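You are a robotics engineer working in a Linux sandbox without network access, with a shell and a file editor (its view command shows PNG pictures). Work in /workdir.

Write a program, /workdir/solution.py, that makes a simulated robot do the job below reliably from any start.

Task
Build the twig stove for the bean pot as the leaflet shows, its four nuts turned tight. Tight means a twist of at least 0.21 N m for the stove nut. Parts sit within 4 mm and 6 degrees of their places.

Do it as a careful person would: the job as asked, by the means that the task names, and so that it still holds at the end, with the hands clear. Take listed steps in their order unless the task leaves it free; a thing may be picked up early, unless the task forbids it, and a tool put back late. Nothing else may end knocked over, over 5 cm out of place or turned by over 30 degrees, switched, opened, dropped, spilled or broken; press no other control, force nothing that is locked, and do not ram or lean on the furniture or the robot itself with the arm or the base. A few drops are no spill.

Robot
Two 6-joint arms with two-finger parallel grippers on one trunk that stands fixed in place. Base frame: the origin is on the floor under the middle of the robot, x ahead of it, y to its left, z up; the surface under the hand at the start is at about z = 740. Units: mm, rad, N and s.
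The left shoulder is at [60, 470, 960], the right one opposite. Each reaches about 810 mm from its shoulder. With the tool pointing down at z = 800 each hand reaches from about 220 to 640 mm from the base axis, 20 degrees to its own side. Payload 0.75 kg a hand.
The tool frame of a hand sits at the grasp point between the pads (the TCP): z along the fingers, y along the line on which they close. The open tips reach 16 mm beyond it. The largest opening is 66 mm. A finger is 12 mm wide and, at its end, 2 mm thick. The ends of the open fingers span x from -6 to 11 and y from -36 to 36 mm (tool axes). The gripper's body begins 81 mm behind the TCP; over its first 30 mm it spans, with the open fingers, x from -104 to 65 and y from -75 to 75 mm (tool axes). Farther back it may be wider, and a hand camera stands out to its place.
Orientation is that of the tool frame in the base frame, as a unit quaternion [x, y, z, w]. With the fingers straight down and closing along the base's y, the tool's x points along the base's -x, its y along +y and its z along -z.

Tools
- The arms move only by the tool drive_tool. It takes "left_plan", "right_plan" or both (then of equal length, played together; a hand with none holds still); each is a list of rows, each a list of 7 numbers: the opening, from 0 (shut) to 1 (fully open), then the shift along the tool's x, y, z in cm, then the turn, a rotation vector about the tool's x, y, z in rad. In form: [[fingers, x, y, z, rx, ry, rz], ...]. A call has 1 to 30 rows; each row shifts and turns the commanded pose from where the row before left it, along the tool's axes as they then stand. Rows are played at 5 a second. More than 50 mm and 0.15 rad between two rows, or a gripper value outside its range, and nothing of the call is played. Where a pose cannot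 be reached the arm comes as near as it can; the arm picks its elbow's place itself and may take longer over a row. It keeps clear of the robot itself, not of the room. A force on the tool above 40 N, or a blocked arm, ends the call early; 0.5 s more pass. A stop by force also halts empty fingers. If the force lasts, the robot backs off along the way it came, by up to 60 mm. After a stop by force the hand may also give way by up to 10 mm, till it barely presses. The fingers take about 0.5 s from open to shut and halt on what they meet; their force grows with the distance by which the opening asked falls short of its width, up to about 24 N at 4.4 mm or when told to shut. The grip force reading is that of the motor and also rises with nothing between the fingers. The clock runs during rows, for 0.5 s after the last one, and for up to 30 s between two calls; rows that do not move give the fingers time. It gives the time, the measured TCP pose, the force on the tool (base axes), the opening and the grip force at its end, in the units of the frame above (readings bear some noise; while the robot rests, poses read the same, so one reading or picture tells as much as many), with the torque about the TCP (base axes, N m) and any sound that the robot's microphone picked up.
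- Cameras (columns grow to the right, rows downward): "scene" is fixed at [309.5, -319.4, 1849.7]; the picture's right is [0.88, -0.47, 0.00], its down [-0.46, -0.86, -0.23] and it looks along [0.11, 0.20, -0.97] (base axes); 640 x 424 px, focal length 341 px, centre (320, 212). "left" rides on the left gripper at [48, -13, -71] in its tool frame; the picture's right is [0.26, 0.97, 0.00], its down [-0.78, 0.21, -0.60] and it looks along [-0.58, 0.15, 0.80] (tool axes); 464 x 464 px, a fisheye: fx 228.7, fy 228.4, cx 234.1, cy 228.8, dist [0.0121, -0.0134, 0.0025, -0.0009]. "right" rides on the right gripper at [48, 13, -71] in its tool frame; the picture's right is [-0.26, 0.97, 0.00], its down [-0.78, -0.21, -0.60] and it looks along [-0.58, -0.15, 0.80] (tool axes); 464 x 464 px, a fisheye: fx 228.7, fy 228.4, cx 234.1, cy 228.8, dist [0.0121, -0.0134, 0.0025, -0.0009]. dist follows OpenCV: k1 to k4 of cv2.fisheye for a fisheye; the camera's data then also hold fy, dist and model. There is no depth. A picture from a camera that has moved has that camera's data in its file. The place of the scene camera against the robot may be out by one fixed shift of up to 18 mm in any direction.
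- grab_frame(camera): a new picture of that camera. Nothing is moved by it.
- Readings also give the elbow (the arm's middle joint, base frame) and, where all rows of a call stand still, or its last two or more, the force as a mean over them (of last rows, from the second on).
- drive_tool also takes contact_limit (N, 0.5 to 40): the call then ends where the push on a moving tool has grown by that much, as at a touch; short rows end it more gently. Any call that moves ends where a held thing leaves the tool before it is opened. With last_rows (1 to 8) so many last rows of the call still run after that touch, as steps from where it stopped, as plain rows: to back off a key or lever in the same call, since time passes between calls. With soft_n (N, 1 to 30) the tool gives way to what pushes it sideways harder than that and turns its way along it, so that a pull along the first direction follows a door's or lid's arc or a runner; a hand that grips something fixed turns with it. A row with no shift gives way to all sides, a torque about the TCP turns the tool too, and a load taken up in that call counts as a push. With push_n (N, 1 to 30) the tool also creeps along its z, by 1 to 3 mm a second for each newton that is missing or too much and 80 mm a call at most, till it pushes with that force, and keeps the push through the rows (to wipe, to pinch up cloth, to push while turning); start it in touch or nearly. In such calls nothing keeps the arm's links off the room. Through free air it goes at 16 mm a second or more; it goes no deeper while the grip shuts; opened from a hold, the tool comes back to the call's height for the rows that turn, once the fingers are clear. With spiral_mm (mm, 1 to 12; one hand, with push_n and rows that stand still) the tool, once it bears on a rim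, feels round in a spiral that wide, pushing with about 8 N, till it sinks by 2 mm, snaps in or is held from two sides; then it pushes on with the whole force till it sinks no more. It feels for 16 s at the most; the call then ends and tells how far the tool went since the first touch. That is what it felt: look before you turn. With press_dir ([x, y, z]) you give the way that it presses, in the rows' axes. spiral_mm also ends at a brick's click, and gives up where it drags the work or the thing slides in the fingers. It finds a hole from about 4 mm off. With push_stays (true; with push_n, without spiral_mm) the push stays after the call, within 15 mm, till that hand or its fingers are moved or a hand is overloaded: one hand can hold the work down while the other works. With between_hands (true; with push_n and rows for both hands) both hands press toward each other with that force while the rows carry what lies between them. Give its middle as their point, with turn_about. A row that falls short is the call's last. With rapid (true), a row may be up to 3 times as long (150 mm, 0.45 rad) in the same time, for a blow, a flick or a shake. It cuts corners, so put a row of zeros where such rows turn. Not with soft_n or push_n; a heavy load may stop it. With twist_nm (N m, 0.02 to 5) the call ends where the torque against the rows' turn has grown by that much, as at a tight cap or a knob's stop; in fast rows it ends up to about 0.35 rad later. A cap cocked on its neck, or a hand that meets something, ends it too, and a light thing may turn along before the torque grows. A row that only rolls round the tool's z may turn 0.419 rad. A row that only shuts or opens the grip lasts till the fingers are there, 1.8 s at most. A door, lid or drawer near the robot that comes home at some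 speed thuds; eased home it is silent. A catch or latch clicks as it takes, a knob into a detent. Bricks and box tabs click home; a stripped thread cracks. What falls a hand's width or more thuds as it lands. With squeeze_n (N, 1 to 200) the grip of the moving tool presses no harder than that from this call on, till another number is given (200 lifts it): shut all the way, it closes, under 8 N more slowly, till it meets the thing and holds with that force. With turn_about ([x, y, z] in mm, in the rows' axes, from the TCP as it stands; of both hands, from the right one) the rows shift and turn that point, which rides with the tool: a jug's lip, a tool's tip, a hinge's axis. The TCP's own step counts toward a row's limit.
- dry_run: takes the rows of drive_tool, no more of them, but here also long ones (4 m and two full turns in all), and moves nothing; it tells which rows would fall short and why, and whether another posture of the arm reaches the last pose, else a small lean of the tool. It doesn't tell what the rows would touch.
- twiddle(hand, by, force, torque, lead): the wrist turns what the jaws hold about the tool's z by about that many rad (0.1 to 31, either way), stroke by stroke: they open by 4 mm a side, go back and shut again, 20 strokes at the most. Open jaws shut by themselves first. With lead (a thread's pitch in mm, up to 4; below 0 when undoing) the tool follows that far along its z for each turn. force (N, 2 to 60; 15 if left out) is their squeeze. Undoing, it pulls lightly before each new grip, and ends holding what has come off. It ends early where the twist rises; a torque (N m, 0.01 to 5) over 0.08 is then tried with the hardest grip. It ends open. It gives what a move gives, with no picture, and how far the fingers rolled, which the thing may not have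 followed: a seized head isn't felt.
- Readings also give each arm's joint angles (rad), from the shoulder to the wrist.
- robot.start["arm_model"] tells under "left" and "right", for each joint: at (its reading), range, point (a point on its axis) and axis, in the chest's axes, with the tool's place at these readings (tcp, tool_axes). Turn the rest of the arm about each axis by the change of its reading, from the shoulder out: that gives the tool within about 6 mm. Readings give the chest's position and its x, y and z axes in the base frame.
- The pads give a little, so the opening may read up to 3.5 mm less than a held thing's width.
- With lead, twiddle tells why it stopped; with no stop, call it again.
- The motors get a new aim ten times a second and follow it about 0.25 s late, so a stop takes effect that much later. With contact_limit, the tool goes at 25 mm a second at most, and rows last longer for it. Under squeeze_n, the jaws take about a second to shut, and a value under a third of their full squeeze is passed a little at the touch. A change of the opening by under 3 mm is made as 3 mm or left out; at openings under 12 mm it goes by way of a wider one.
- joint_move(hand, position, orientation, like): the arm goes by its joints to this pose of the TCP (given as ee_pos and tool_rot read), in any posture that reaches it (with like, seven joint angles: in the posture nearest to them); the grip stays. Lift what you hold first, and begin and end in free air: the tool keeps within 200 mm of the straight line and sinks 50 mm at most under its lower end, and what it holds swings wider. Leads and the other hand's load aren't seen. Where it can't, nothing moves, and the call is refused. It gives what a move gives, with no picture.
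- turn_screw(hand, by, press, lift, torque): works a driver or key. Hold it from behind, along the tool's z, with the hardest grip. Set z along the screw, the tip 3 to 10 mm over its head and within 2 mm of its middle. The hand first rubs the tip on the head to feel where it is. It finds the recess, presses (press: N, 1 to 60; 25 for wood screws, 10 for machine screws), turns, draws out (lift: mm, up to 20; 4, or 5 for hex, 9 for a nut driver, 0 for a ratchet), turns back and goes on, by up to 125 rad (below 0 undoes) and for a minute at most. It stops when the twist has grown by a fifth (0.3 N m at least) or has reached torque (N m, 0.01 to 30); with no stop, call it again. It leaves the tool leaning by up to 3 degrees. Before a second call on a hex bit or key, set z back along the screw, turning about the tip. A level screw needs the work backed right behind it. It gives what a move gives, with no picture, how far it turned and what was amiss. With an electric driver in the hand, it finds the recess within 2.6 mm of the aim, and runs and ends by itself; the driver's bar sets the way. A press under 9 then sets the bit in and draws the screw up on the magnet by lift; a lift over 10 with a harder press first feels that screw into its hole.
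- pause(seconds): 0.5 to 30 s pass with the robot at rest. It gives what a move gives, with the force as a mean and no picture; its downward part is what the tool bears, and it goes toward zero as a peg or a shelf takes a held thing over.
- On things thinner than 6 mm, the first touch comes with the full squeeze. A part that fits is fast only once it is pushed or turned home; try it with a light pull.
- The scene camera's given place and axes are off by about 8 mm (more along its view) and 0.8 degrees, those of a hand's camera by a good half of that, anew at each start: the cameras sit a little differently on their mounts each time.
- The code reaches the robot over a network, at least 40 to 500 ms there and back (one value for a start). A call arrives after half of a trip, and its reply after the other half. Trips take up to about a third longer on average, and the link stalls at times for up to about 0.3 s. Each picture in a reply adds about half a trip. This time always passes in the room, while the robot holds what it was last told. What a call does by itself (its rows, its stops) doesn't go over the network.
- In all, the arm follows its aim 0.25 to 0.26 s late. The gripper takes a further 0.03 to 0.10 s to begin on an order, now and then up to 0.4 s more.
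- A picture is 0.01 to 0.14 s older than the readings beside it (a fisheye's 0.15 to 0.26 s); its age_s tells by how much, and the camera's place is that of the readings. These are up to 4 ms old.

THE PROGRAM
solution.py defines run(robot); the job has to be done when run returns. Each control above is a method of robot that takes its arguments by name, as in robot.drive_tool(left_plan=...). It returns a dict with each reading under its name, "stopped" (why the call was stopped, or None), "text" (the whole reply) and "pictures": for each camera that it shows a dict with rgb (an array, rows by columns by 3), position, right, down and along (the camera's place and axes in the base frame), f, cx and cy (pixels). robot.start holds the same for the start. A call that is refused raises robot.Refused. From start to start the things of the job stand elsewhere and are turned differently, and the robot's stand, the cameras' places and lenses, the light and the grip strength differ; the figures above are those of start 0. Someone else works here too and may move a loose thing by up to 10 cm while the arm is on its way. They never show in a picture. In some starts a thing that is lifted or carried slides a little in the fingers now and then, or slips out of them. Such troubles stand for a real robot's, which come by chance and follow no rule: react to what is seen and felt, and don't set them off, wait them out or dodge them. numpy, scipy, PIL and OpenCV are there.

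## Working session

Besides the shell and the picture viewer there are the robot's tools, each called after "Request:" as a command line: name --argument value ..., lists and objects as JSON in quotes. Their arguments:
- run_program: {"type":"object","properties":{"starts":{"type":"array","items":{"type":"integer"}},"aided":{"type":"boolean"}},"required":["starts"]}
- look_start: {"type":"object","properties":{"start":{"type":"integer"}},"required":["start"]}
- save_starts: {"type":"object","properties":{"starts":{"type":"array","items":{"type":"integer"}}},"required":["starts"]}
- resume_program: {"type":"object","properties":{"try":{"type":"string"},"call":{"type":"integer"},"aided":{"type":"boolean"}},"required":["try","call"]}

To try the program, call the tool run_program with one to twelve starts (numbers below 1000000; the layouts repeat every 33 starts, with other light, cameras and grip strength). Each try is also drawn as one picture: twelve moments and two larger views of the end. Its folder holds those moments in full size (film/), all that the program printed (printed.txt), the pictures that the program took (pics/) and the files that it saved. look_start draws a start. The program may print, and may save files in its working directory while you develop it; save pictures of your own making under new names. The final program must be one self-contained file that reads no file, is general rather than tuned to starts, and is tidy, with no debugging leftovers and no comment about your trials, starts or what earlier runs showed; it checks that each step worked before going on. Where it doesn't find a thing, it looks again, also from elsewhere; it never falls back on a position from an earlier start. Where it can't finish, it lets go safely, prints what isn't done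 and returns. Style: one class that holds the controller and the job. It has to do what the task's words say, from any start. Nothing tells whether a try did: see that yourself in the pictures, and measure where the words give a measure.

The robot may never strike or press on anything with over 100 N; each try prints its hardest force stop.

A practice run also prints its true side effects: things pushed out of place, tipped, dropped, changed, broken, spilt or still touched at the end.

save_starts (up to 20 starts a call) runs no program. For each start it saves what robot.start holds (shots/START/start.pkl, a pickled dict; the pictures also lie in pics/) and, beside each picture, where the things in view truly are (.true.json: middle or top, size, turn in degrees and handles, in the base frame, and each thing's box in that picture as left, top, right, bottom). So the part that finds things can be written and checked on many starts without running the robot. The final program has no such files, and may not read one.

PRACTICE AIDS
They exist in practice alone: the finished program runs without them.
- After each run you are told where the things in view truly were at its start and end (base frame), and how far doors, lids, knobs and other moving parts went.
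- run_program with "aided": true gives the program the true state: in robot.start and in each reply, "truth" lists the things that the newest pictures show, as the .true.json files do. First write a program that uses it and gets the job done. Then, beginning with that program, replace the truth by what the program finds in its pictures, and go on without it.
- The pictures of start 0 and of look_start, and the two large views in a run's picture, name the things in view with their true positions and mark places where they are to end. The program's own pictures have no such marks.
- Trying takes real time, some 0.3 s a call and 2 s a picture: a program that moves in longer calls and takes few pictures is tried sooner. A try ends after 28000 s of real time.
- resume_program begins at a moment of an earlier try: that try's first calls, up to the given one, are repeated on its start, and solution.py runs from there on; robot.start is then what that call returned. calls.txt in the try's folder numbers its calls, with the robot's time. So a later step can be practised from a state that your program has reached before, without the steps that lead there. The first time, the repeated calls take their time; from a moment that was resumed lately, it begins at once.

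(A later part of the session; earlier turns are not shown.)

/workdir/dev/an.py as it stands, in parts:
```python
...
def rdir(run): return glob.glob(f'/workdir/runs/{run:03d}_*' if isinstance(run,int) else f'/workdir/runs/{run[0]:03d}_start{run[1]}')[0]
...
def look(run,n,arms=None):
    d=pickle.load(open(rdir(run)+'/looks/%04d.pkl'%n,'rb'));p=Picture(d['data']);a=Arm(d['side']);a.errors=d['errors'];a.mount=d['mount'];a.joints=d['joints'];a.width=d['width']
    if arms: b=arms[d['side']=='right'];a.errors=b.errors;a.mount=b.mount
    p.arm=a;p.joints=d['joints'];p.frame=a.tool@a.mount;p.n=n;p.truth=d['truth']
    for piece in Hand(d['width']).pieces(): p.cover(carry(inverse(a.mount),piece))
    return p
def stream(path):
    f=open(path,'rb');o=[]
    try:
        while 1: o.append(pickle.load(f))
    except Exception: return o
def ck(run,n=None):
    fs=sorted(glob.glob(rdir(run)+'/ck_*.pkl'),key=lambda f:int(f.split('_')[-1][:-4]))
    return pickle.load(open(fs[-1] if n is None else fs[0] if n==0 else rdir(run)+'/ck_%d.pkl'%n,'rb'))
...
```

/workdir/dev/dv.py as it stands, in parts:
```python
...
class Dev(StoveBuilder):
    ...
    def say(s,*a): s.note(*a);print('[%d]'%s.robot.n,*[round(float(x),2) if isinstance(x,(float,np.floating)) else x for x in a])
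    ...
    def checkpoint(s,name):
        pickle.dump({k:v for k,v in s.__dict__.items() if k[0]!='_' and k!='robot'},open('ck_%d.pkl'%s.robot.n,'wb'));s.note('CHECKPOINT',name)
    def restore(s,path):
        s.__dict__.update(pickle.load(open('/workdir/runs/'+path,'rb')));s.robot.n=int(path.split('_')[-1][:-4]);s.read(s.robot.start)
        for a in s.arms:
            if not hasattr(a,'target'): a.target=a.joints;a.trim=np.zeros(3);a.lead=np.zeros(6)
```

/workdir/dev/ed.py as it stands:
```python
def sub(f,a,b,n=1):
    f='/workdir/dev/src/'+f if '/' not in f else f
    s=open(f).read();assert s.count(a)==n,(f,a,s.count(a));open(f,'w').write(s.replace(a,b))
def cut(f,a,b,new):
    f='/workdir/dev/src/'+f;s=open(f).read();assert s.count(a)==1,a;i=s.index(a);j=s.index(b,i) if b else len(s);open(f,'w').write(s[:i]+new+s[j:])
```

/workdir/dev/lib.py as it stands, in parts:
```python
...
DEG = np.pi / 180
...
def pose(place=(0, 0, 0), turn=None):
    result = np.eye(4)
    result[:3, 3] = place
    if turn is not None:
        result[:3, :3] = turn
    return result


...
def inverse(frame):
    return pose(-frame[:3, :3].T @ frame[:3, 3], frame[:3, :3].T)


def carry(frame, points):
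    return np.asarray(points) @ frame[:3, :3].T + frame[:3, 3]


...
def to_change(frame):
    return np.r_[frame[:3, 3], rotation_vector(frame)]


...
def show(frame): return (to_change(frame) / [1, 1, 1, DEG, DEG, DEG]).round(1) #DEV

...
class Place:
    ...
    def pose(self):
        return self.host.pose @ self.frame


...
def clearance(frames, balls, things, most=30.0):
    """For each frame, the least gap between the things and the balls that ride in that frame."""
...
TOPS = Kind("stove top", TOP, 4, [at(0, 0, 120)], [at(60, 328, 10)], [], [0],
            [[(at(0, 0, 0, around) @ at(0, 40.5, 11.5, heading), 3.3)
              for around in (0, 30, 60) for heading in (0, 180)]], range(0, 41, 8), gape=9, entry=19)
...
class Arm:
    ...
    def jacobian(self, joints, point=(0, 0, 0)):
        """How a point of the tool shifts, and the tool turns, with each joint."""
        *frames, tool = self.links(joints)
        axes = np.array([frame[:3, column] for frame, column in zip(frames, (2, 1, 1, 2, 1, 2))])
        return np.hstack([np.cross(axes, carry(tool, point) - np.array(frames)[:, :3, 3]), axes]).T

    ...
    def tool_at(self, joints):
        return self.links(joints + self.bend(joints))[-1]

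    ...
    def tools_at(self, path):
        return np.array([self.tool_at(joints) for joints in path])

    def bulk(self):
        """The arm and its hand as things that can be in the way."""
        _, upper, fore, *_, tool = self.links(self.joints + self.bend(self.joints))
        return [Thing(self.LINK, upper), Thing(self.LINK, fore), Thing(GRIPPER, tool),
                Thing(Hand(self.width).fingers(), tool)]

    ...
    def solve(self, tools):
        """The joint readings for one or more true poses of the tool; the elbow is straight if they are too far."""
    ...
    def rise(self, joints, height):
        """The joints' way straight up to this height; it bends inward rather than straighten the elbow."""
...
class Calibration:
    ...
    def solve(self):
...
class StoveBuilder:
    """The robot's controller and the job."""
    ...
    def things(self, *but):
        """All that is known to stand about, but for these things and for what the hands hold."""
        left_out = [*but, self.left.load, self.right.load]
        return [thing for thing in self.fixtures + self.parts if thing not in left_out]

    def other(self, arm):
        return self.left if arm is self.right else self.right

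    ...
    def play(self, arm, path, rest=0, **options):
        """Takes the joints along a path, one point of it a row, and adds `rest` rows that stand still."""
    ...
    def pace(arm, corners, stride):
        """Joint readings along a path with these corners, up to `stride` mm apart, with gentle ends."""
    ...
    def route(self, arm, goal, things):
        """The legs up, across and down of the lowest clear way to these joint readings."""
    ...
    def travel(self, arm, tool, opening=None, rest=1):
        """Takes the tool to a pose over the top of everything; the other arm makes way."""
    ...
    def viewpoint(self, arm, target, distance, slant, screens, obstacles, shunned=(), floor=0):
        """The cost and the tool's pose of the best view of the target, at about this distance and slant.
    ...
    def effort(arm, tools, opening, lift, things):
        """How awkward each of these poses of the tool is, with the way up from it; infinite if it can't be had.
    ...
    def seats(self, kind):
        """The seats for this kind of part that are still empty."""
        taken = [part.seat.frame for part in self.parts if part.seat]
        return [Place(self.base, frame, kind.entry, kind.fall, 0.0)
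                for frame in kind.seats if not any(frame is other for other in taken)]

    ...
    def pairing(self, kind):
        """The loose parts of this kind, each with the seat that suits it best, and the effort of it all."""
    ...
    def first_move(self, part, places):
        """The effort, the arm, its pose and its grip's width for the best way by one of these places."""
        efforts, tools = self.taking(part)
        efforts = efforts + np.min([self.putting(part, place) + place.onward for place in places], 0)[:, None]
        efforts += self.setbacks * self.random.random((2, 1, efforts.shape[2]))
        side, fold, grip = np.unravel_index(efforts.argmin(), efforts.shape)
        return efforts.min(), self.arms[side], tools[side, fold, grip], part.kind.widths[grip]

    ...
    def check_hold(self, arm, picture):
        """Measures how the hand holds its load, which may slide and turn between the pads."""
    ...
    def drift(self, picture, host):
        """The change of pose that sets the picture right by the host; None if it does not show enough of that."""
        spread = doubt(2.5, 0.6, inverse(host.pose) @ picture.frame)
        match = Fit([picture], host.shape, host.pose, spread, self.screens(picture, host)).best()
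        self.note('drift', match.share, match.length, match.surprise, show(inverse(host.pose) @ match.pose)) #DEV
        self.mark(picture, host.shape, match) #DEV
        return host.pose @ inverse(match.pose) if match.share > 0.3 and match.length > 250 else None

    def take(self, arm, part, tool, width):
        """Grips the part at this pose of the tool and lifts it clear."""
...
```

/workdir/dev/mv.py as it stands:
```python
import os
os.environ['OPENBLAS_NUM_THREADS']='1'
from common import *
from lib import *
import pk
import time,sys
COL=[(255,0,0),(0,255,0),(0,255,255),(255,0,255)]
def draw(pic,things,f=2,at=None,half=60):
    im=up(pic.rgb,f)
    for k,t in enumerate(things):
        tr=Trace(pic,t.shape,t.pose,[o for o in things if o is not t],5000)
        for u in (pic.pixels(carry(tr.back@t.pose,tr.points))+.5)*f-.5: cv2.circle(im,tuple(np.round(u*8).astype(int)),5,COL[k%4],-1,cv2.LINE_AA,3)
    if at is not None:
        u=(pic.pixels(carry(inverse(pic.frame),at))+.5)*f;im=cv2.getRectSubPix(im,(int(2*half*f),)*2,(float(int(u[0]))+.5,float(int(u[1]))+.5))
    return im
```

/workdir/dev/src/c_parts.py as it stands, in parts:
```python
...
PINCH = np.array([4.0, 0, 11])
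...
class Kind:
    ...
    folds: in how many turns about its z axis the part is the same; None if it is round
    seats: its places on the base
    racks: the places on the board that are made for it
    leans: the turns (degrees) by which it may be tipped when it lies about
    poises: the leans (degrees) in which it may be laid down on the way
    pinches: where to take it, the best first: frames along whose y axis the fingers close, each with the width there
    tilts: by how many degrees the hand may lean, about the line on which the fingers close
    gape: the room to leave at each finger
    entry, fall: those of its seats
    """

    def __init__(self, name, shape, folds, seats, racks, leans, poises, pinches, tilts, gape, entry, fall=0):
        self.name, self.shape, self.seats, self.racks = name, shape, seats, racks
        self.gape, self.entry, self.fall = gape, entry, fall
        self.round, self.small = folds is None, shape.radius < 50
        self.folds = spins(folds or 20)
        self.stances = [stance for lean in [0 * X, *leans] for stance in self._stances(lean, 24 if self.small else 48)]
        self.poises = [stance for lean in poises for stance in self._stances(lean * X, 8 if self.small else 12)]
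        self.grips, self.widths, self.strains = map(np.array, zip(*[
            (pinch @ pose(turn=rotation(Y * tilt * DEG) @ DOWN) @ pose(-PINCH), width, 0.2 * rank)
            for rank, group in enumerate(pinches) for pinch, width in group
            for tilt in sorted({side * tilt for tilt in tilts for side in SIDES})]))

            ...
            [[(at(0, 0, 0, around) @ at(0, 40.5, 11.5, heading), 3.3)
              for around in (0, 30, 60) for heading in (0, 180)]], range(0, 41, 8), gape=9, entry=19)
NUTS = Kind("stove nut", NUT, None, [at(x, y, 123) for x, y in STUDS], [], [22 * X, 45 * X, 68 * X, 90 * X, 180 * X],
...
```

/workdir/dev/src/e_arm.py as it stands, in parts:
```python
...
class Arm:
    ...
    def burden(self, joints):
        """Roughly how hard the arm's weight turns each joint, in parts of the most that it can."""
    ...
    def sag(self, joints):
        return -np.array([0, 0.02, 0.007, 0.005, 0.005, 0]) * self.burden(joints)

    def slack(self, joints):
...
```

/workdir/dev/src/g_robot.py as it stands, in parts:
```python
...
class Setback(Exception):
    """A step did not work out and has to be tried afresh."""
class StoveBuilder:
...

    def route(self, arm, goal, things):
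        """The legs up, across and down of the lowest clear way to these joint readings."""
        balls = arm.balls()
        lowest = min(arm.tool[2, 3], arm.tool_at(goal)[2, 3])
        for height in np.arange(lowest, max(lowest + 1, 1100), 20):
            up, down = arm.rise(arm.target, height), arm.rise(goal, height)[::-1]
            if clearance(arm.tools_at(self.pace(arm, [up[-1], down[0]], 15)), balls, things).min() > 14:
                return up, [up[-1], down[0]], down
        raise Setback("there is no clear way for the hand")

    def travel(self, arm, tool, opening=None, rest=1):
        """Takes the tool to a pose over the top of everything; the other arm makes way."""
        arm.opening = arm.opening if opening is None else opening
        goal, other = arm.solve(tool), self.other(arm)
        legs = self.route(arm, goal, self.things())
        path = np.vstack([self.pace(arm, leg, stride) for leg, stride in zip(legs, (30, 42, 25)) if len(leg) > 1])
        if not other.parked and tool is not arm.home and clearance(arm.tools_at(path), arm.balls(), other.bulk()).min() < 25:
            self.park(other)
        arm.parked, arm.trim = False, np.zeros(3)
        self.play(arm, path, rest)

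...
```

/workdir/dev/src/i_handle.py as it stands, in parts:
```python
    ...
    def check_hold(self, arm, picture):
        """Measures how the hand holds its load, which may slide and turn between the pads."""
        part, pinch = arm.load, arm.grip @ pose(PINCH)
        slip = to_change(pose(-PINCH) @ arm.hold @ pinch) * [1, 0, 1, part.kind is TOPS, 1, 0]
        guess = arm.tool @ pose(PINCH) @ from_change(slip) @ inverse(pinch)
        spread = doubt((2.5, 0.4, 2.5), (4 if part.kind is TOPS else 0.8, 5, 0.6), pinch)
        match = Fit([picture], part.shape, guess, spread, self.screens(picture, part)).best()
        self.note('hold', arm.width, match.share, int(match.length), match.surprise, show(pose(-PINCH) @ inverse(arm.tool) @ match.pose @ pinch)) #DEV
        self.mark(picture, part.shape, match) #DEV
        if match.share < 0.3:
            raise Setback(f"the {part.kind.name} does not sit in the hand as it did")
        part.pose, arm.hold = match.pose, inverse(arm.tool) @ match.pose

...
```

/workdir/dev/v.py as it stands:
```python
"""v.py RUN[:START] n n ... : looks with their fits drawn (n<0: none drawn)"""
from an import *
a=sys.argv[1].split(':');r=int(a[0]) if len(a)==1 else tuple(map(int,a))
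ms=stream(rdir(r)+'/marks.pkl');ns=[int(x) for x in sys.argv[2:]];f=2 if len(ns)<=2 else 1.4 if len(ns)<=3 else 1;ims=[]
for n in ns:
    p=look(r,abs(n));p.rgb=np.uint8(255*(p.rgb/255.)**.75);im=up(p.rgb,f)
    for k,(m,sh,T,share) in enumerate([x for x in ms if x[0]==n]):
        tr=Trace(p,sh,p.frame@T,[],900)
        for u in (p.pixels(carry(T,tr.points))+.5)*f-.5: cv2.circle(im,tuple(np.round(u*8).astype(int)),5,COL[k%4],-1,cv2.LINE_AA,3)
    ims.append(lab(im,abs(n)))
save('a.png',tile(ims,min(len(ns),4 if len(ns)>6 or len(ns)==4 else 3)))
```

View /workdir/runs/030_start36/film.png

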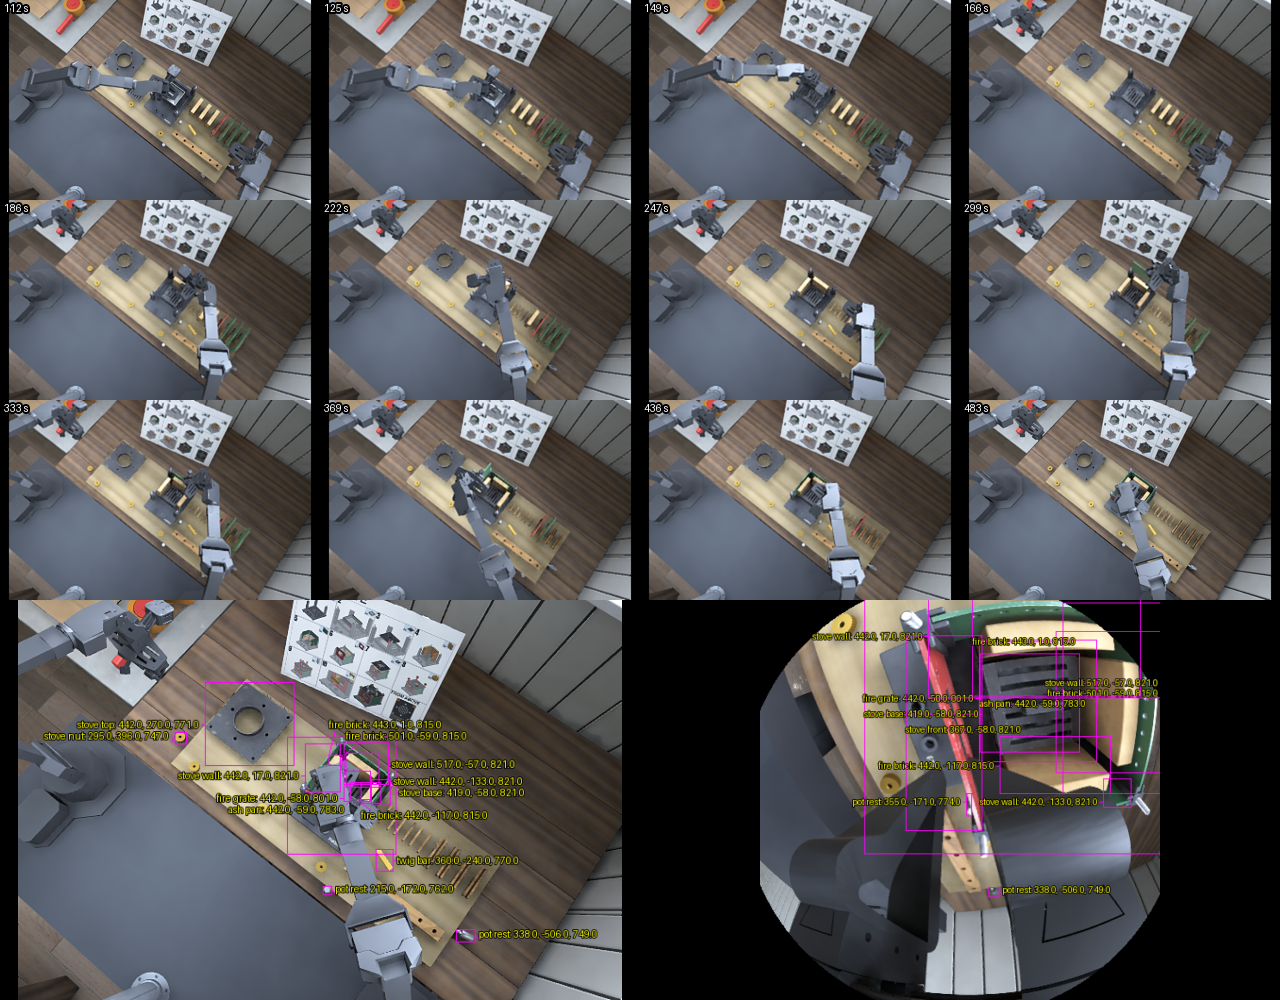

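```bash
cd /workdir/dev; cat build.sh; cat pk.py | head -30; cat > ../solution.py <<'E'
import sys
sys.path.insert(0,'/workdir/dev')
from dv import *
def run(robot):
    b=Dev(robot);b.restore('030_start36/ck_303.pkl')
    for p in b.parts:
        if p.seat: p.pose=p.seat.pose
    k=b.step=TOPS
    for p,s in b.pairing(k)[0]:
        c,a,t,w=b.first_move(p,[s]);b.say(k.name,c,a.side,show(inverse(p.pose)@t))
        b.take(a,p,t,w);b.checkpoint('taken')
        tools = s.pose @ k.folds @ inverse(a.hold)
        e=b.effort(a,tools,14,29,b.things());b.say(e);fold=k.folds[e.argmin()]
        for h in (33,27):
            b.travel(a, s.pose @ pose(Z * h) @ fold @ inverse(a.hold))
            pic=b.look(a);b.check_hold(a,pic)
            for host in (b.base,b.board):
                d=b.drift(pic,host)
                b.say('own',None if d is None else show(inverse(s.pose)@d@p.pose@inverse(fold)))
        b.checkpoint('hover')
        o=b.other(a);eyes=[]
        for dist,sl in ((200,50),(200,65),(250,40),(170,75)):
            c,t=b.viewpoint(o,carry(s.pose,(0,0,10)),dist,sl*DEG,a.bulk(),b.things()+a.bulk()+[p],eyes,830)
            b.play(o,np.vstack([b.pace(o,leg,30) for leg in b.route(o,o.solve(t),b.things()) if len(leg)>1]),1)
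            pic=b.look(o);eyes.append(pic.eye)
            d=b.drift(pic,b.base);d2=b.drift(pic,p)
            b.say('watch',c,carry(inverse(s.pose),pic.eye),None if d is None or d2 is None else show(inverse(s.pose)@d@inverse(d2)@p.pose@inverse(fold)))
            b.say([(t['name'],t['centre'],t.get('turn'),t.get('tilt')) for t in b.robot.truth if t['name'] in('stove top','stove base')])
E
python - <<'E'
from an import *
t=[r for r in stream(rdir(30)+'/replies.pkl') if r[3].get('truth')][-1][3]['truth']
print(t[0])
E
```

```text
cd /workdir/dev; cat src/*.py > lib.py
"""pickle shapes and kinds by name, so that checkpoints survive edits"""
import copyreg,lib
def named(n): return getattr(lib,n)
def red(o):
    for k,v in vars(lib).items():
        if v is o: return named,(k,)
    return object.__reduce_ex__(o,2)
copyreg.pickle(lib.Shape,red);copyreg.pickle(lib.Kind,red)
{'name': 'stove base', 'centre': [419.0, -58.0, 821.0], 'size': [176.0, 223.0, 139.0], 'yaw': -90.0, 'tilt': 0, 'foot_top_z': [752.0, 891.0]}
```

Request:
resume_program --try "030_start36" --call 303 --aided true

```text
start 36: the program crashed; ended at 495 s after 7 calls; force stops 0; side effects: stove top is still touched; picture: runs/031_start36/film.png
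truly, at the start (base frame, mm): stove base middle [419.0, -58.0, 821.0], turned -90.0 degrees; ash pan middle [477.0, 107.0, 763.0], turned -90.0 degrees; fire grate middle [352.0, 107.0, 766.0], turned -90.0 degrees; fire brick middle [462.0, -188.0, 795.0], turned 0.0 degrees; fire brick middle [462.0, -236.0, 795.0], turned 0.0 degrees; fire brick middle [462.0, -284.0, 795.0], turned 0.0 degrees; stove wall middle [457.0, -451.0, 801.0], turned 0.0 degrees; stove wall middle [457.0, -411.0, 801.0], turned 0.0 degrees; stove wall middle [457.0, -371.0, 801.0], turned 0.0 degrees; stove front middle [457.0, -331.0, 801.0], turned 0.0 degrees; stove top middle [442.0, 270.0, 771.0], turned -90.0 degrees; pot rest middle [355.0, -171.0, 774.0], turned 176.0 degrees; pot rest middle [338.0, -506.0, 749.0], turned -170.0 degrees; pot rest middle [215.0, -172.0, 762.0], turned 117.0 degrees; pot rest middle [215.0, -409.0, 762.0], turned 107.0 degrees; twig bar middle [360.0, -240.0, 770.0], turned -109.0 degrees
truly, at the end (base frame, mm): stove base middle [419.0, -58.0, 821.0], turned -90.0 degrees; ash pan middle [442.0, -59.0, 783.0], turned -90.0 degrees; fire grate middle [442.0, -58.0, 801.0], turned -90.0 degrees; fire brick middle [501.0, -59.0, 815.0], turned 90.0 degrees; fire brick middle [443.0, 1.0, 815.0], turned 180.0 degrees; fire brick middle [442.0, -117.0, 815.0], turned 0.0 degrees; stove wall middle [442.0, 17.0, 821.0], turned -180.0 degrees; stove wall middle [517.0, -57.0, 821.0], turned -90.0 degrees; stove wall middle [442.0, -133.0, 821.0], turned -180.0 degrees; stove front middle [367.0, -58.0, 821.0], turned -90.0 degrees; stove top middle [437.0, 271.0, 778.0], turned -92.0 degrees; pot rest middle [355.0, -171.0, 774.0], turned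 176.0 degrees; pot rest middle [338.0, -506.0, 749.0], turned -170.0 degrees; pot rest middle [215.0, -172.0, 762.0], turned 117.0 degrees; twig bar middle [360.0, -240.0, 770.0], turned -109.0 degrees; stove nut middle [295.0, 396.0, 747.0], turned 34.0 degrees
[303] stove top 0.38 left [ -39.1   13.2   19.9 -143.1  -82.6  -30.4]
[310] [ inf  inf  inf 0.22]
Traceback (most recent call last):
  File "solution.py", line 15, in run
    b.travel(a, s.pose @ pose(Z * h) @ fold @ inverse(a.hold))
    ~~~~~~~~^^^^^^^^^^^^^^^^^^^^^^^^^^^^^^^^^^^^^^^^^^^^^^^^^^
  File "/workdir/dev/lib.py", line 1208, in travel
    legs = self.route(arm, goal, self.things())
  File "/workdir/dev/lib.py", line 1202, in route
    raise Setback("there is no clear way for the hand")
lib.Setback: there is no clear way for the hand
```

```bash
cd /workdir/dev; cat ../runs/031_start36/log.txt; ls ../runs/031_start36/looks; python v.py 31 305 310
```

```text
[303 483] TEXT taken
[303 483] stove top 0.38 left [ -39.1   13.2   19.9 -143.1  -82.6  -30.4]
[305 488] again stove top 0.78 2011.56 1.23 [ 2.7 -0.3  1.9 -0.2 -0.5  0.4]
[306 491] settle [ 1.53 -1.93 -0.07]
[307 492] settle [ 0.02 -0.62 -0.07]
[308 493] gripped 3.2 3.3
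[310 495] hold 3.4 0.75 1897 24.37 [-0.5 -0.2 -0.3  0.4  0.1  2.9]
[310 495] CHECKPOINT taken
[310 495] [ inf  inf  inf 0.22]
0305.pkl
0310.pkl
```

View /workdir/view/a.png

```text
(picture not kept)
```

```bash
cd /workdir/dev; cat >> an.py <<'E'
def state(run,n=None):
    b=StoveBuilder.__new__(StoveBuilder);b.__dict__.update(ck(run,n));b.note=b.say=lambda *a:None;b.mark=lambda *a:None
    return b
E
cat > /tmp/e.py <<'E'
from an import *
b=state(31);a=b.left;p=a.load;k=TOPS;s=b.seats(k)[0]
print(show(a.tool),show(a.tool_at(a.target)),show(p.pose),a.joints,a.target,a.force)
tool=s.pose@pose(Z*33)@k.folds[3]@inverse(a.hold);goal=a.solve(tool);print(goal)
balls=a.balls()
for height in np.arange(800,1100,40):
    up, down = a.rise(a.target, height), a.rise(goal, height)[::-1]
    T=a.tools_at(b.pace(a, [up[-1], down[0]], 15))
    print(height,[round(clearance(T, balls, [t]).min()) for t in b.things()])
for r in stream(rdir(31)+'/replies.pkl'):
    if 'left_ft_force' in r[3]: print(r[0],r[1],r[3]['left_ee_pos'],r[3]['left_ft_force'],r[3]['left_torque'])
E
python - < /tmp/e.py
```

```text
[ 403.7  285.2  792.3 -141.8  -82.8  -29.6] [ 407.9  281.8  800.4 -142.5  -83.8  -30.6] [441.1 271.1 770.7   1.5   2.2  -1.7] [-0.71  0.51  1.89  0.55  0.93  0.96] [-0.71  0.49  1.89  0.55  0.93  0.96] [  1.7  -0.7 -14.1]
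[-0.95  0.8   0.84  0.2   1.13  2.56]
800 [30, 30, 26, -6, -28, 30, 4, 14, -1, -1, -9, -8, 11, 22, 27, 30, 30, 30, 30, 30, 30, 30, 30, 30]
840 [30, 30, 30, -6, -25, 30, 12, 22, -1, -1, -3, -8, 23, 30, 30, 30, 30, 30, 30, 30, 30, 30, 30, 30]
880 [30, 30, 30, 0, -23, 30, 25, 29, 4, 0, 19, 14, 30, 30, 30, 30, 30, 30, 30, 30, 30, 30, 30, 30]
920 [30, 30, 30, 6, -21, 30, 30, 30, 26, 27, 30, 30, 30, 30, 30, 30, 30, 30, 30, 30, 30, 30, 30, 30]
960 [30, 30, 30, 30, -22, 30, 30, 30, 30, 30, 30, 30, 30, 30, 30, 30, 30, 30, 30, 30, 30, 30, 30, 30]
1000 [30, 30, 30, 30, -21, 30, 30, 30, 30, 30, 30, 30, 30, 30, 30, 30, 30, 30, 30, 30, 30, 30, 30, 30]
1040 [30, 30, 30, 30, -13, 30, 30, 30, 30, 30, 30, 30, 30, 30, 30, 30, 30, 30, 30, 30, 30, 30, 30, 30]
1080 [30, 30, 30, 30, -4, 30, 30, 30, 30, 30, 30, 30, 30, 30, 30, 30, 30, 30, 30, 30, 30, 30, 30, 30]
304 drive_tool [403.6, 283.9, 806.1] [-1.7, 0.7, 2.9] [-0.03, 0.02, 0.0]
306 drive_tool [404.3, 285.6, 782.1] [-3.1, 1.1, 6.4] [0.15, 0.2, 0.18]
307 drive_tool [405.8, 284.3, 782.1] [-6.9, 5.8, 5.2] [0.05, -0.02, -0.05]
308 drive_tool [406.1, 283.9, 781.8] [-4.2, 2.7, 7.4] [-0.08, 0.0, -0.02]
309 drive_tool [403.0, 286.2, 790.8] [1.7, -0.7, -14.1] [-0.02, 0.14, -0.14]
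```

```bash
cd /workdir/dev; cat > /tmp/e.py <<'E'
from an import *
np.set_printoptions(precision=3,suppress=True,linewidth=200)
D=[];T=[];Q=[];N=[];W=[]
for run in (30,31):
    mv={n:x for n,x in stream(rdir(run)+'/moves.pkl')}
    for n,k,kw,r in stream(rdir(run)+'/replies.pkl'):
        if k!='drive_tool' or n not in mv: continue
        side=[x for x in kw if 'plan' in x][0][:-5];a=Arm(side);cmd,q,lead,w,f=mv[n][side=='right']
        J=a.jacobian(q);tau=J[:3].T@np.array(r[side+'_ft_force'])/1000+J[3:].T@np.array(r[side+'_torque'])
        D.append(q-cmd+a.sag(q));T.append(tau);Q.append(J[2]/1000);N.append((n,side,w));W.append(lead)
D,T,Q,W=map(np.array,(D,T,Q,W))
C=[]
for j in range(6):
    c=np.polyfit(T[:,j],D[:,j],1);C.append(c[0]);print(j,'compliance rad/Nm',c,np.corrcoef(T[:,j],D[:,j])[0,1])
C=np.array(C)
for (n,s,w),d,q,l in zip(N,D,Q,W):
    if n%4==0 or n>300: print(n,s,w,'miss mrad',((d+l)*1000).round(0),'per N',(-C*q*1000).round(1))
E
python - < /tmp/e.py
```

```text
0 compliance rad/Nm [ 0.003 -0.   ] 0.4934677381898637
1 compliance rad/Nm [ 0.002 -0.008] 0.3051417672885026
2 compliance rad/Nm [0.003 0.006] 0.53002026631147
3 compliance rad/Nm [0.005 0.   ] 0.25202977027137846
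4 compliance rad/Nm [-0.    -0.003] -0.08905837174420912
5 compliance rad/Nm [ 0.007 -0.001] 0.05439644818756897
64 left 57.3 miss mrad [ 1. -3. 12.  3. -9. -3.] per N [ 0.   1.1  0.8  0.2 -0.  -0. ]
68 left 57.0 miss mrad [ 3. -0.  4.  1.  4.  0.] per N [ 0.   1.1  0.7  0.2 -0.   0. ]
72 left 35.5 miss mrad [-3.  5.  5.  6. -1. -2.] per N [ 0.   1.6  1.   0.2 -0.  -0. ]
76 left 35.5 miss mrad [ 0.  9. -4.  6.  5. -1.] per N [ 0.   1.6  1.   0.2 -0.  -0. ]
80 left 35.5 miss mrad [ -1.  17. -17.   2.   6.   3.] per N [ 0.   1.6  1.   0.2 -0.  -0. ]
84 left 46.6 miss mrad [  1. -11.  18.   0. -11.   9.] per N [ 0.   1.6  1.   0.2 -0.   0. ]
96 right 17.4 miss mrad [-2.  7. 10.  3.  4. -2.] per N [-0.   1.4  1.  -0.4 -0.  -0. ]
104 right 17.4 miss mrad [-1.  8.  1.  2.  1. -4.] per N [-0.   1.5  1.  -0.4 -0.   0. ]
108 right 28.5 miss mrad [-1.  2. 11.  4. -9. -7.] per N [-0.   1.5  1.  -0.4 -0.  -0. ]
112 right 31.5 miss mrad [ -3. -10.  23.   2. -13.  -5.] per N [-0.   1.1  0.6 -0.1  0.   0. ]
116 right 31.5 miss mrad [-1.  2. -0. -1.  7. -7.] per N [-0.   1.1  0.6 -0.1  0.   0. ]
120 right 17.6 miss mrad [  4.  16. -18.  -2.   7.   0.] per N [-0.   1.4  0.9  0.1 -0.  -0. ]
124 right 17.6 miss mrad [ 1. 11. -7.  1.  8. -2.] per N [-0.   1.5  0.9  0.2 -0.  -0. ]
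128 right 17.6 miss mrad [ 2. 11. 15.  0. -8.  6.] per N [-0.   1.5  0.9  0.2 -0.  -0. ]
132 right 17.6 miss mrad [ 2. -1. 19. -1. -8.  6.] per N [-0.   1.5  0.9  0.2 -0.  -0. ]
136 right 28.6 miss mrad [ 2.  1. 17. -3. -5.  7.] per N [-0.   1.5  0.9  0.2 -0.  -0. ]
144 right 31.7 miss mrad [-3.  3. 10.  2. -6. -3.] per N [-0.   1.1  0.7 -0.1  0.  -0. ]
148 right 17.6 miss mrad [  3.  -5.  20.  -0. -11.   6.] per N [-0.   1.3  0.8 -0.   0.   0. ]
156 right 17.6 miss mrad [  2.   1.  14.  -3. -12.   3.] per N [-0.   1.3  0.8 -0.  -0.  -0. ]
160 right 28.6 miss mrad [  2.  -1.  13.  -3. -14.   3.] per N [-0.   1.3  0.8 -0.  -0.   0. ]
164 right 18.6 miss mrad [  2.  -4.  11.   0. -10.  -1.] per N [-0.   1.   0.5 -0.   0.  -0. ]
168 right 18.6 miss mrad [ 3. -0.  6.  0.  3. -1.] per N [-0.   1.   0.4 -0.   0.  -0. ]
172 right 2.6 miss mrad [ 3.  5.  8. -8. -5.  3.] per N [-0.   1.5  1.  -0.5 -0.  -0. ]
176 right 2.6 miss mrad [-0.  2. 13.  0. -1. -4.] per N [-0.   1.5  1.  -0.5 -0.  -0. ]
180 right 2.6 miss mrad [-8.  1. 16.  5. -6. -4.] per N [-0.   1.5  1.  -0.5 -0.   0. ]
188 right 2.6 miss mrad [-2.  4.  6. -3.  3. -9.] per N [-0.   1.5  1.  -0.5 -0.  -0. ]
192 right 2.6 miss mrad [-3.  1.  9.  2. -0. -5.] per N [-0.   1.5  1.  -0.5 -0.   0. ]
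200 right 2.6 miss mrad [ 1.  1.  3. -6. -1.  2.] per N [-0.   1.5  1.  -0.5 -0.   0. ]
204 right 2.6 miss mrad [-7.  2.  6. -6. -3.  2.] per N [-0.   1.5  1.  -0.5 -0.  -0. ]
208 right 2.6 miss mrad [-8.  2. -5.  3.  6. -8.] per N [-0.   1.5  1.  -0.5 -0.   0. ]
212 right 18.6 miss mrad [-3.  3. -2.  1.  7. -1.] per N [-0.   1.   0.6  0.   0.   0. ]
216 right 2.6 miss mrad [-2.  0.  0.  1.  2. -4.] per N [-0.   1.   0.4  0.   0.  -0. ]
220 right 2.6 miss mrad [ 1. -0. 12.  1. -3.  1.] per N [-0.   1.5  1.   0.5 -0.   0. ]
224 right 2.6 miss mrad [-0. -1. 15.  4. -3.  3.] per N [-0.   1.5  1.   0.5 -0.  -0. ]
228 right 2.6 miss mrad [13. -8. 11.  0. -5.  3.] per N [-0.   1.5  1.   0.5 -0.   0. ]
232 right 2.6 miss mrad [ 4. -1. 19.  4. -5.  1.] per N [-0.   1.5  1.   0.5 -0.   0. ]
236 right 2.6 miss mrad [ 2. -6. 25.  1. -8. 12.] per N [-0.   1.5  1.   0.5 -0.  -0. ]
240 right 2.6 miss mrad [  4.  -7.  23.   3. -14.   2.] per N [-0.   1.5  1.   0.5 -0.  -0. ]
244 right 2.6 miss mrad [  7.  -6.  22.  -1. -10.   8.] per N [-0.   1.5  1.   0.5 -0.  -0. ]
248 right 13.6 miss mrad [ 2. -5.  8.  0. -1.  5.] per N [-0.   1.5  1.   0.5 -0.  -0. ]
256 right 2.6 miss mrad [-3.  5. -3.  2.  3. -7.] per N [-0.   1.   0.7  0.   0.   0. ]
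260 right 2.6 miss mrad [ -1.  -8.  35.   1. -16.   1.] per N [-0.   1.2  0.8  0.   0.  -0. ]
264 right 2.6 miss mrad [-0.  1. 11.  4. -3. -2.] per N [-0.   1.2  0.8  0.   0.  -0. ]
268 right 2.6 miss mrad [ -1.  -7.  27.   3. -18.  -3.] per N [-0.   1.2  0.8  0.   0.   0. ]
272 right 2.6 miss mrad [-0.  2. 10. -1. -8. -1.] per N [-0.   1.2  0.8  0.   0.  -0. ]
280 right 18.6 miss mrad [-3.  2.  4. -1. -8. -6.] per N [-0.   1.   0.7  0.   0.   0. ]
284 right 2.6 miss mrad [-2.  7.  3.  1. -1. -4.] per N [-0.   1.   0.7  0.   0.   0. ]
288 right 2.6 miss mrad [ -3.  -5.  21.   4. -15.  -5.] per N [-0.   1.2  0.8  0.   0.  -0. ]
292 right 2.6 miss mrad [ -0.  -8.  21.   3. -13.  -3.] per N [-0.   1.2  0.8 -0.   0.  -0. ]
296 right 2.6 miss mrad [-2. -9.  7.  4. -3. -2.] per N [-0.   1.3  0.8 -0.   0.  -0. ]
300 right 2.6 miss mrad [  1.   0.  12.  -1. -15.  -1.] per N [-0.   1.2  0.8  0.   0.  -0. ]
301 right 13.4 miss mrad [  0.   1.  14.   1. -15.  -2.] per N [-0.   1.2  0.8  0.   0.   0. ]
302 right 13.4 miss mrad [ 1. -1.  9. -2. -9. -2.] per N [-0.   1.2  0.8  0.   0.   0. ]
304 left 21.6 miss mrad [-1.  7. -1.  2. -3.  0.] per N [ 0.   0.9  0.5 -0.3  0.   0. ]
306 left 21.8 miss mrad [-0. -1.  4.  2.  5. -2.] per N [ 0.   0.9  0.5 -0.3  0.   0. ]
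307 left 21.8 miss mrad [ 1. -1.  4.  1.  3.  2.] per N [ 0.   0.9  0.5 -0.3  0.  -0. ]
308 left 3.2 miss mrad [ 2. -0.  2. -3.  2. -4.] per N [ 0.   0.9  0.5 -0.3  0.  -0. ]
309 left 3.4 miss mrad [ 1. 17.  7. -3. -1.  4.] per N [ 0.   0.9  0.5 -0.3  0.  -0. ]
```

```bash
cd /workdir/dev; cat > /tmp/e.py <<'E'
from ed import sub,cut
sub('c_parts.py','''    entry, fall: those of its seats
''','''    entry, fall: those of its seats
    weight: in N, where it is enough to make the arm sag
''')
sub('c_parts.py','gape, entry, fall=0):','gape, entry, fall=0, weight=0):')
sub('c_parts.py','self.gape, self.entry, self.fall = gape, entry, fall','self.gape, self.entry, self.fall, self.weight = gape, entry, fall, weight')
sub('c_parts.py','gape=9, entry=19)','gape=9, entry=19, weight=7)')
sub('e_arm.py','''        return -np.array([0, 0.02, 0.007, 0.005, 0.005, 0]) * self.burden(joints)
''','''        """How far each joint's command has to stand off to bear the weight of the arm and its load."""
        loaded = 4e-6 * self.load.kind.weight * self.jacobian(joints)[2] if self.load else 0
        return loaded - np.array([0, 0.02, 0.007, 0.005, 0.005, 0]) * self.burden(joints)
''')
cut('g_robot.py','    def route(self','    def travel(self','''    def route(self, arm, goal, things):
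        """The legs up, across and down of the lowest clear way to these joint readings; it may bend toward the robot."""
        balls = arm.balls()
        lowest = min(arm.tool[2, 3], arm.tool_at(goal)[2, 3])
        ways = itertools.product(np.arange(lowest, max(lowest + 1, 1100), 20), (0, 60, 130))
        ends = arm.tools_at([arm.rise(joints, 1000)[-1] for joints in (arm.target, goal)])
        room = min(14, clearance(ends, balls, things).min() - 2)
        for height, detour in sorted(ways, key=sum):
            up, down = arm.rise(arm.target, height), arm.rise(goal, height)[::-1]
            midway = (up[-1] + down[0]) / 2
            if detour:
                midway = np.clip(arm.solve(pose(-detour * X) @ arm.tool_at(midway)), arm.LOW + 0.04, arm.HIGH - 0.04)
            across = [up[-1], midway, down[0]]
            if clearance(arm.tools_at(self.pace(arm, across, 15)), balls, things).min() > room:
                return up, across, down
        raise Setback("there is no clear way for the hand")

''')
sub('i_handle.py','''        slip = to_change(pose(-PINCH) @ arm.hold @ pinch) * [1, 0, 1, part.kind is TOPS, 1, 0]
''','''        loose = part.kind is TOPS
        slip = to_change(pose(-PINCH) @ arm.hold @ pinch) * [1, 0, 1, loose, 1, loose]
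''')
sub('i_handle.py','(4 if part.kind is TOPS else 0.8, 5, 0.6)','(4, 5, 3) if loose else (0.8, 5, 0.6)')
E
python - < /tmp/e.py; sh build.sh
```

```text
(no output)
```

Request:
resume_program --try "030_start36" --call 303 --aided true

```text
start 36: the program crashed; ended at 527 s after 18 calls; force stops 0; side effects: stove top is still touched; picture: runs/032_start36/film.png
truly, at the start (base frame, mm): stove base middle [419.0, -58.0, 821.0], turned -90.0 degrees; ash pan middle [477.0, 107.0, 763.0], turned -90.0 degrees; fire grate middle [352.0, 107.0, 766.0], turned -90.0 degrees; fire brick middle [462.0, -188.0, 795.0], turned 0.0 degrees; fire brick middle [462.0, -236.0, 795.0], turned 0.0 degrees; fire brick middle [462.0, -284.0, 795.0], turned 0.0 degrees; stove wall middle [457.0, -451.0, 801.0], turned 0.0 degrees; stove wall middle [457.0, -411.0, 801.0], turned 0.0 degrees; stove wall middle [457.0, -371.0, 801.0], turned 0.0 degrees; stove front middle [457.0, -331.0, 801.0], turned 0.0 degrees; stove top middle [442.0, 270.0, 771.0], turned -90.0 degrees; pot rest middle [355.0, -171.0, 774.0], turned 176.0 degrees; pot rest middle [338.0, -506.0, 749.0], turned -170.0 degrees; pot rest middle [215.0, -172.0, 762.0], turned 117.0 degrees; pot rest middle [215.0, -409.0, 762.0], turned 107.0 degrees; twig bar middle [360.0, -240.0, 770.0], turned -109.0 degrees
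truly, at the end (base frame, mm): stove base middle [419.0, -58.0, 821.0], turned -90.0 degrees; ash pan middle [442.0, -59.0, 783.0], turned -90.0 degrees; fire grate middle [442.0, -58.0, 801.0], turned -90.0 degrees; fire brick middle [501.0, -59.0, 815.0], turned 90.0 degrees; fire brick middle [443.0, 1.0, 815.0], turned 180.0 degrees; fire brick middle [442.0, -117.0, 815.0], turned 0.0 degrees; stove wall middle [517.0, -57.0, 821.0], turned -90.0 degrees; stove wall middle [442.0, -133.0, 821.0], turned -180.0 degrees; stove front middle [367.0, -58.0, 821.0], turned -90.0 degrees; stove top middle [441.0, -56.0, 905.0], turned 179.0 degrees; pot rest middle [355.0, -171.0, 774.0], turned 176.0 degrees; pot rest middle [338.0, -506.0, 749.0], turned -170.0 degrees; pot rest middle [215.0, -172.0, 762.0], turned 117.0 degrees; pot rest middle [215.0, -409.0, 762.0], turned 107.0 degrees; twig bar middle [360.0, -240.0, 770.0], turned -109.0 degrees; stove nut middle [295.0, 396.0, 747.0], turned 34.0 degrees
[303] stove top 0.38 left [ -39.1   13.2   19.9 -143.1  -82.6  -30.4]
[309] [ inf  inf  inf 0.21]
[312] own None
[312] own [-1.5 -0.8 35.9  0.4 -0.9 -0.7]
[314] own None
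[314] own [-0.7  2.3 28.7  0.2 -0.4 -1. ]
[316] watch 5.62 [  13.06 -140.39  149.42] [-0.8  1.6 26.5 -0.1 -0.6 -1.3]
[316] [('stove base', [419.0, -58.0, 821.0], None, 0), ('stove top', [441.0, -57.0, 908.0], None, 1)]
[318] watch 8.02 [-146.45  -85.93  191.24] [-1.   1.  24.3  0.7 -0.3 -0.9]
[318] [('stove base', [419.0, -58.0, 821.0], None, 0), ('stove top', [441.0, -57.0, 907.0], None, 1)]
[320] watch 7.15 [-168.74   79.28  259.22] [-0.3  1.8 23.   0.5 -0.4 -1.1]
[320] [('stove base', [419.0, -58.0, 821.0], None, 0), ('stove top', [441.0, -56.0, 905.0], None, 1)]
Traceback (most recent call last):
  File "solution.py", line 24, in run
    b.play(o,np.vstack([b.pace(o,leg,30) for leg in b.route(o,o.solve(t),b.things()) if len(leg)>1]),1)
    ~~~~~~^^^^^^^^^^^^^^^^^^^^^^^^^^^^^^^^^^^^^^^^^^^^^^^^^^^^^^^^^^^^^^^^^^^^^^^^^^^^^^^^^^^^^^^^^^^^^
  File "/workdir/dev/lib.py", line 1161, in play
    raise Setback(reply["stopped"] or "a pose was out of reach")
lib.Setback: a pose was out of reach
```

```bash
cd /workdir/dev; cut -c1-260 ../runs/032_start36/log.txt; python v.py 32 312 314 316 318 320
```

```text
[303 483] TEXT taken
[303 483] stove top 0.38 left [ -39.1   13.2   19.9 -143.1  -82.6  -30.4]
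[305 488] again stove top 0.78 2033.35 1.3 [ 2.9 -0.4  1.9 -0.3 -0.5  0.4]
[306 491] settle [ 0.17 -0.11 -0.06]
[307 492] gripped 3.0 3.3
[309 494] hold 3.4 0.8 1899 1.38 [-0.8 -0.2 -0.4  0.9 -0.1  3.1]
[309 494] CHECKPOINT taken
[309 494] [ inf  inf  inf 0.21]
[312 506] hold 3.4 0.81 1892 0.53 [-0.7 -0.3 -0.5  1.2  0.1  3.2]
[312 506] drift 0.0 0.0 0.0 [0. 0. 0. 0. 0. 0.]
[312 506] own None
[312 506] drift 0.81 1350.33 1.63 [ 1.5  1.3  1.  -0.1  0.2  0. ]
[312 506] own [-1.5 -0.8 35.9  0.4 -0.9 -0.7]
[314 508] hold 3.4 0.82 1880 0.38 [-0.7 -0.2 -0.5  1.3  0.   3.2]
[314 508] drift 0.0 0.0 0.0 [0. 0. 0. 0. 0. 0.]
[314 508] own None
[314 508] drift 0.8 1395.79 0.88 [ 0.5 -1.8  1.4  0.  -0.   0.1]
[314 508] own [-0.7  2.3 28.7  0.2 -0.4 -1. ]
[314 508] CHECKPOINT hover
[316 514] drift 0.69 964.39 1.36 [ 0.5  0.4  0.7  0.4 -0.1  0.4]
[316 514] drift 0.75 1811.54 0.7 [ 0.1 -0.3 -0.4  0.4 -0.1  0.1]
[316 514] watch 5.62 [  13.06 -140.39  149.42] [-0.8  1.6 26.5 -0.1 -0.6 -1.3]
[316 514] [('stove base', [419.0, -58.0, 821.0], None, 0), ('stove top', [441.0, -57.0, 908.0], None, 1)]
[318 520] drift 0.69 1229.51 1.6 [-1.  -1.6  0.2 -0.6  0.1  0.1]
[318 520] drift 0.76 1542.28 0.78 [ 0.5 -1.5 -1.4 -0.  -0.4  0. ]
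[318 520] watch 8.02 [-146.45  -85.93  191.24] [-1.   1.  24.3  0.7 -0.3 -0.9]
[318 520] [('stove base', [419.0, -58.0, 821.0], None, 0), ('stove top', [441.0, -57.0, 907.0], None, 1)]
[320 526] drift 0.69 654.94 0.45 [-1.7  0.6 -0.9  0.2  0.3 -0.1]
[320 526] drift 0.74 605.31 1.68 [ 0.  -1.3 -2.6  0.   0.1 -0.3]
[320 526] watch 7.15 [-168.74   79.28  259.22] [-0.3  1.8 23.   0.5 -0.4 -1.1]
[320 526] [('stove base', [419.0, -58.0, 821.0], None, 0), ('stove top', [441.0, -56.0, 905.0], None, 1)]
[321 527] TEXT right hand out of reach, approached as far as the arm can: row 4 (row 4: the arm would meet the other arm; short by 9.0 mm and 0.035 rad)
```

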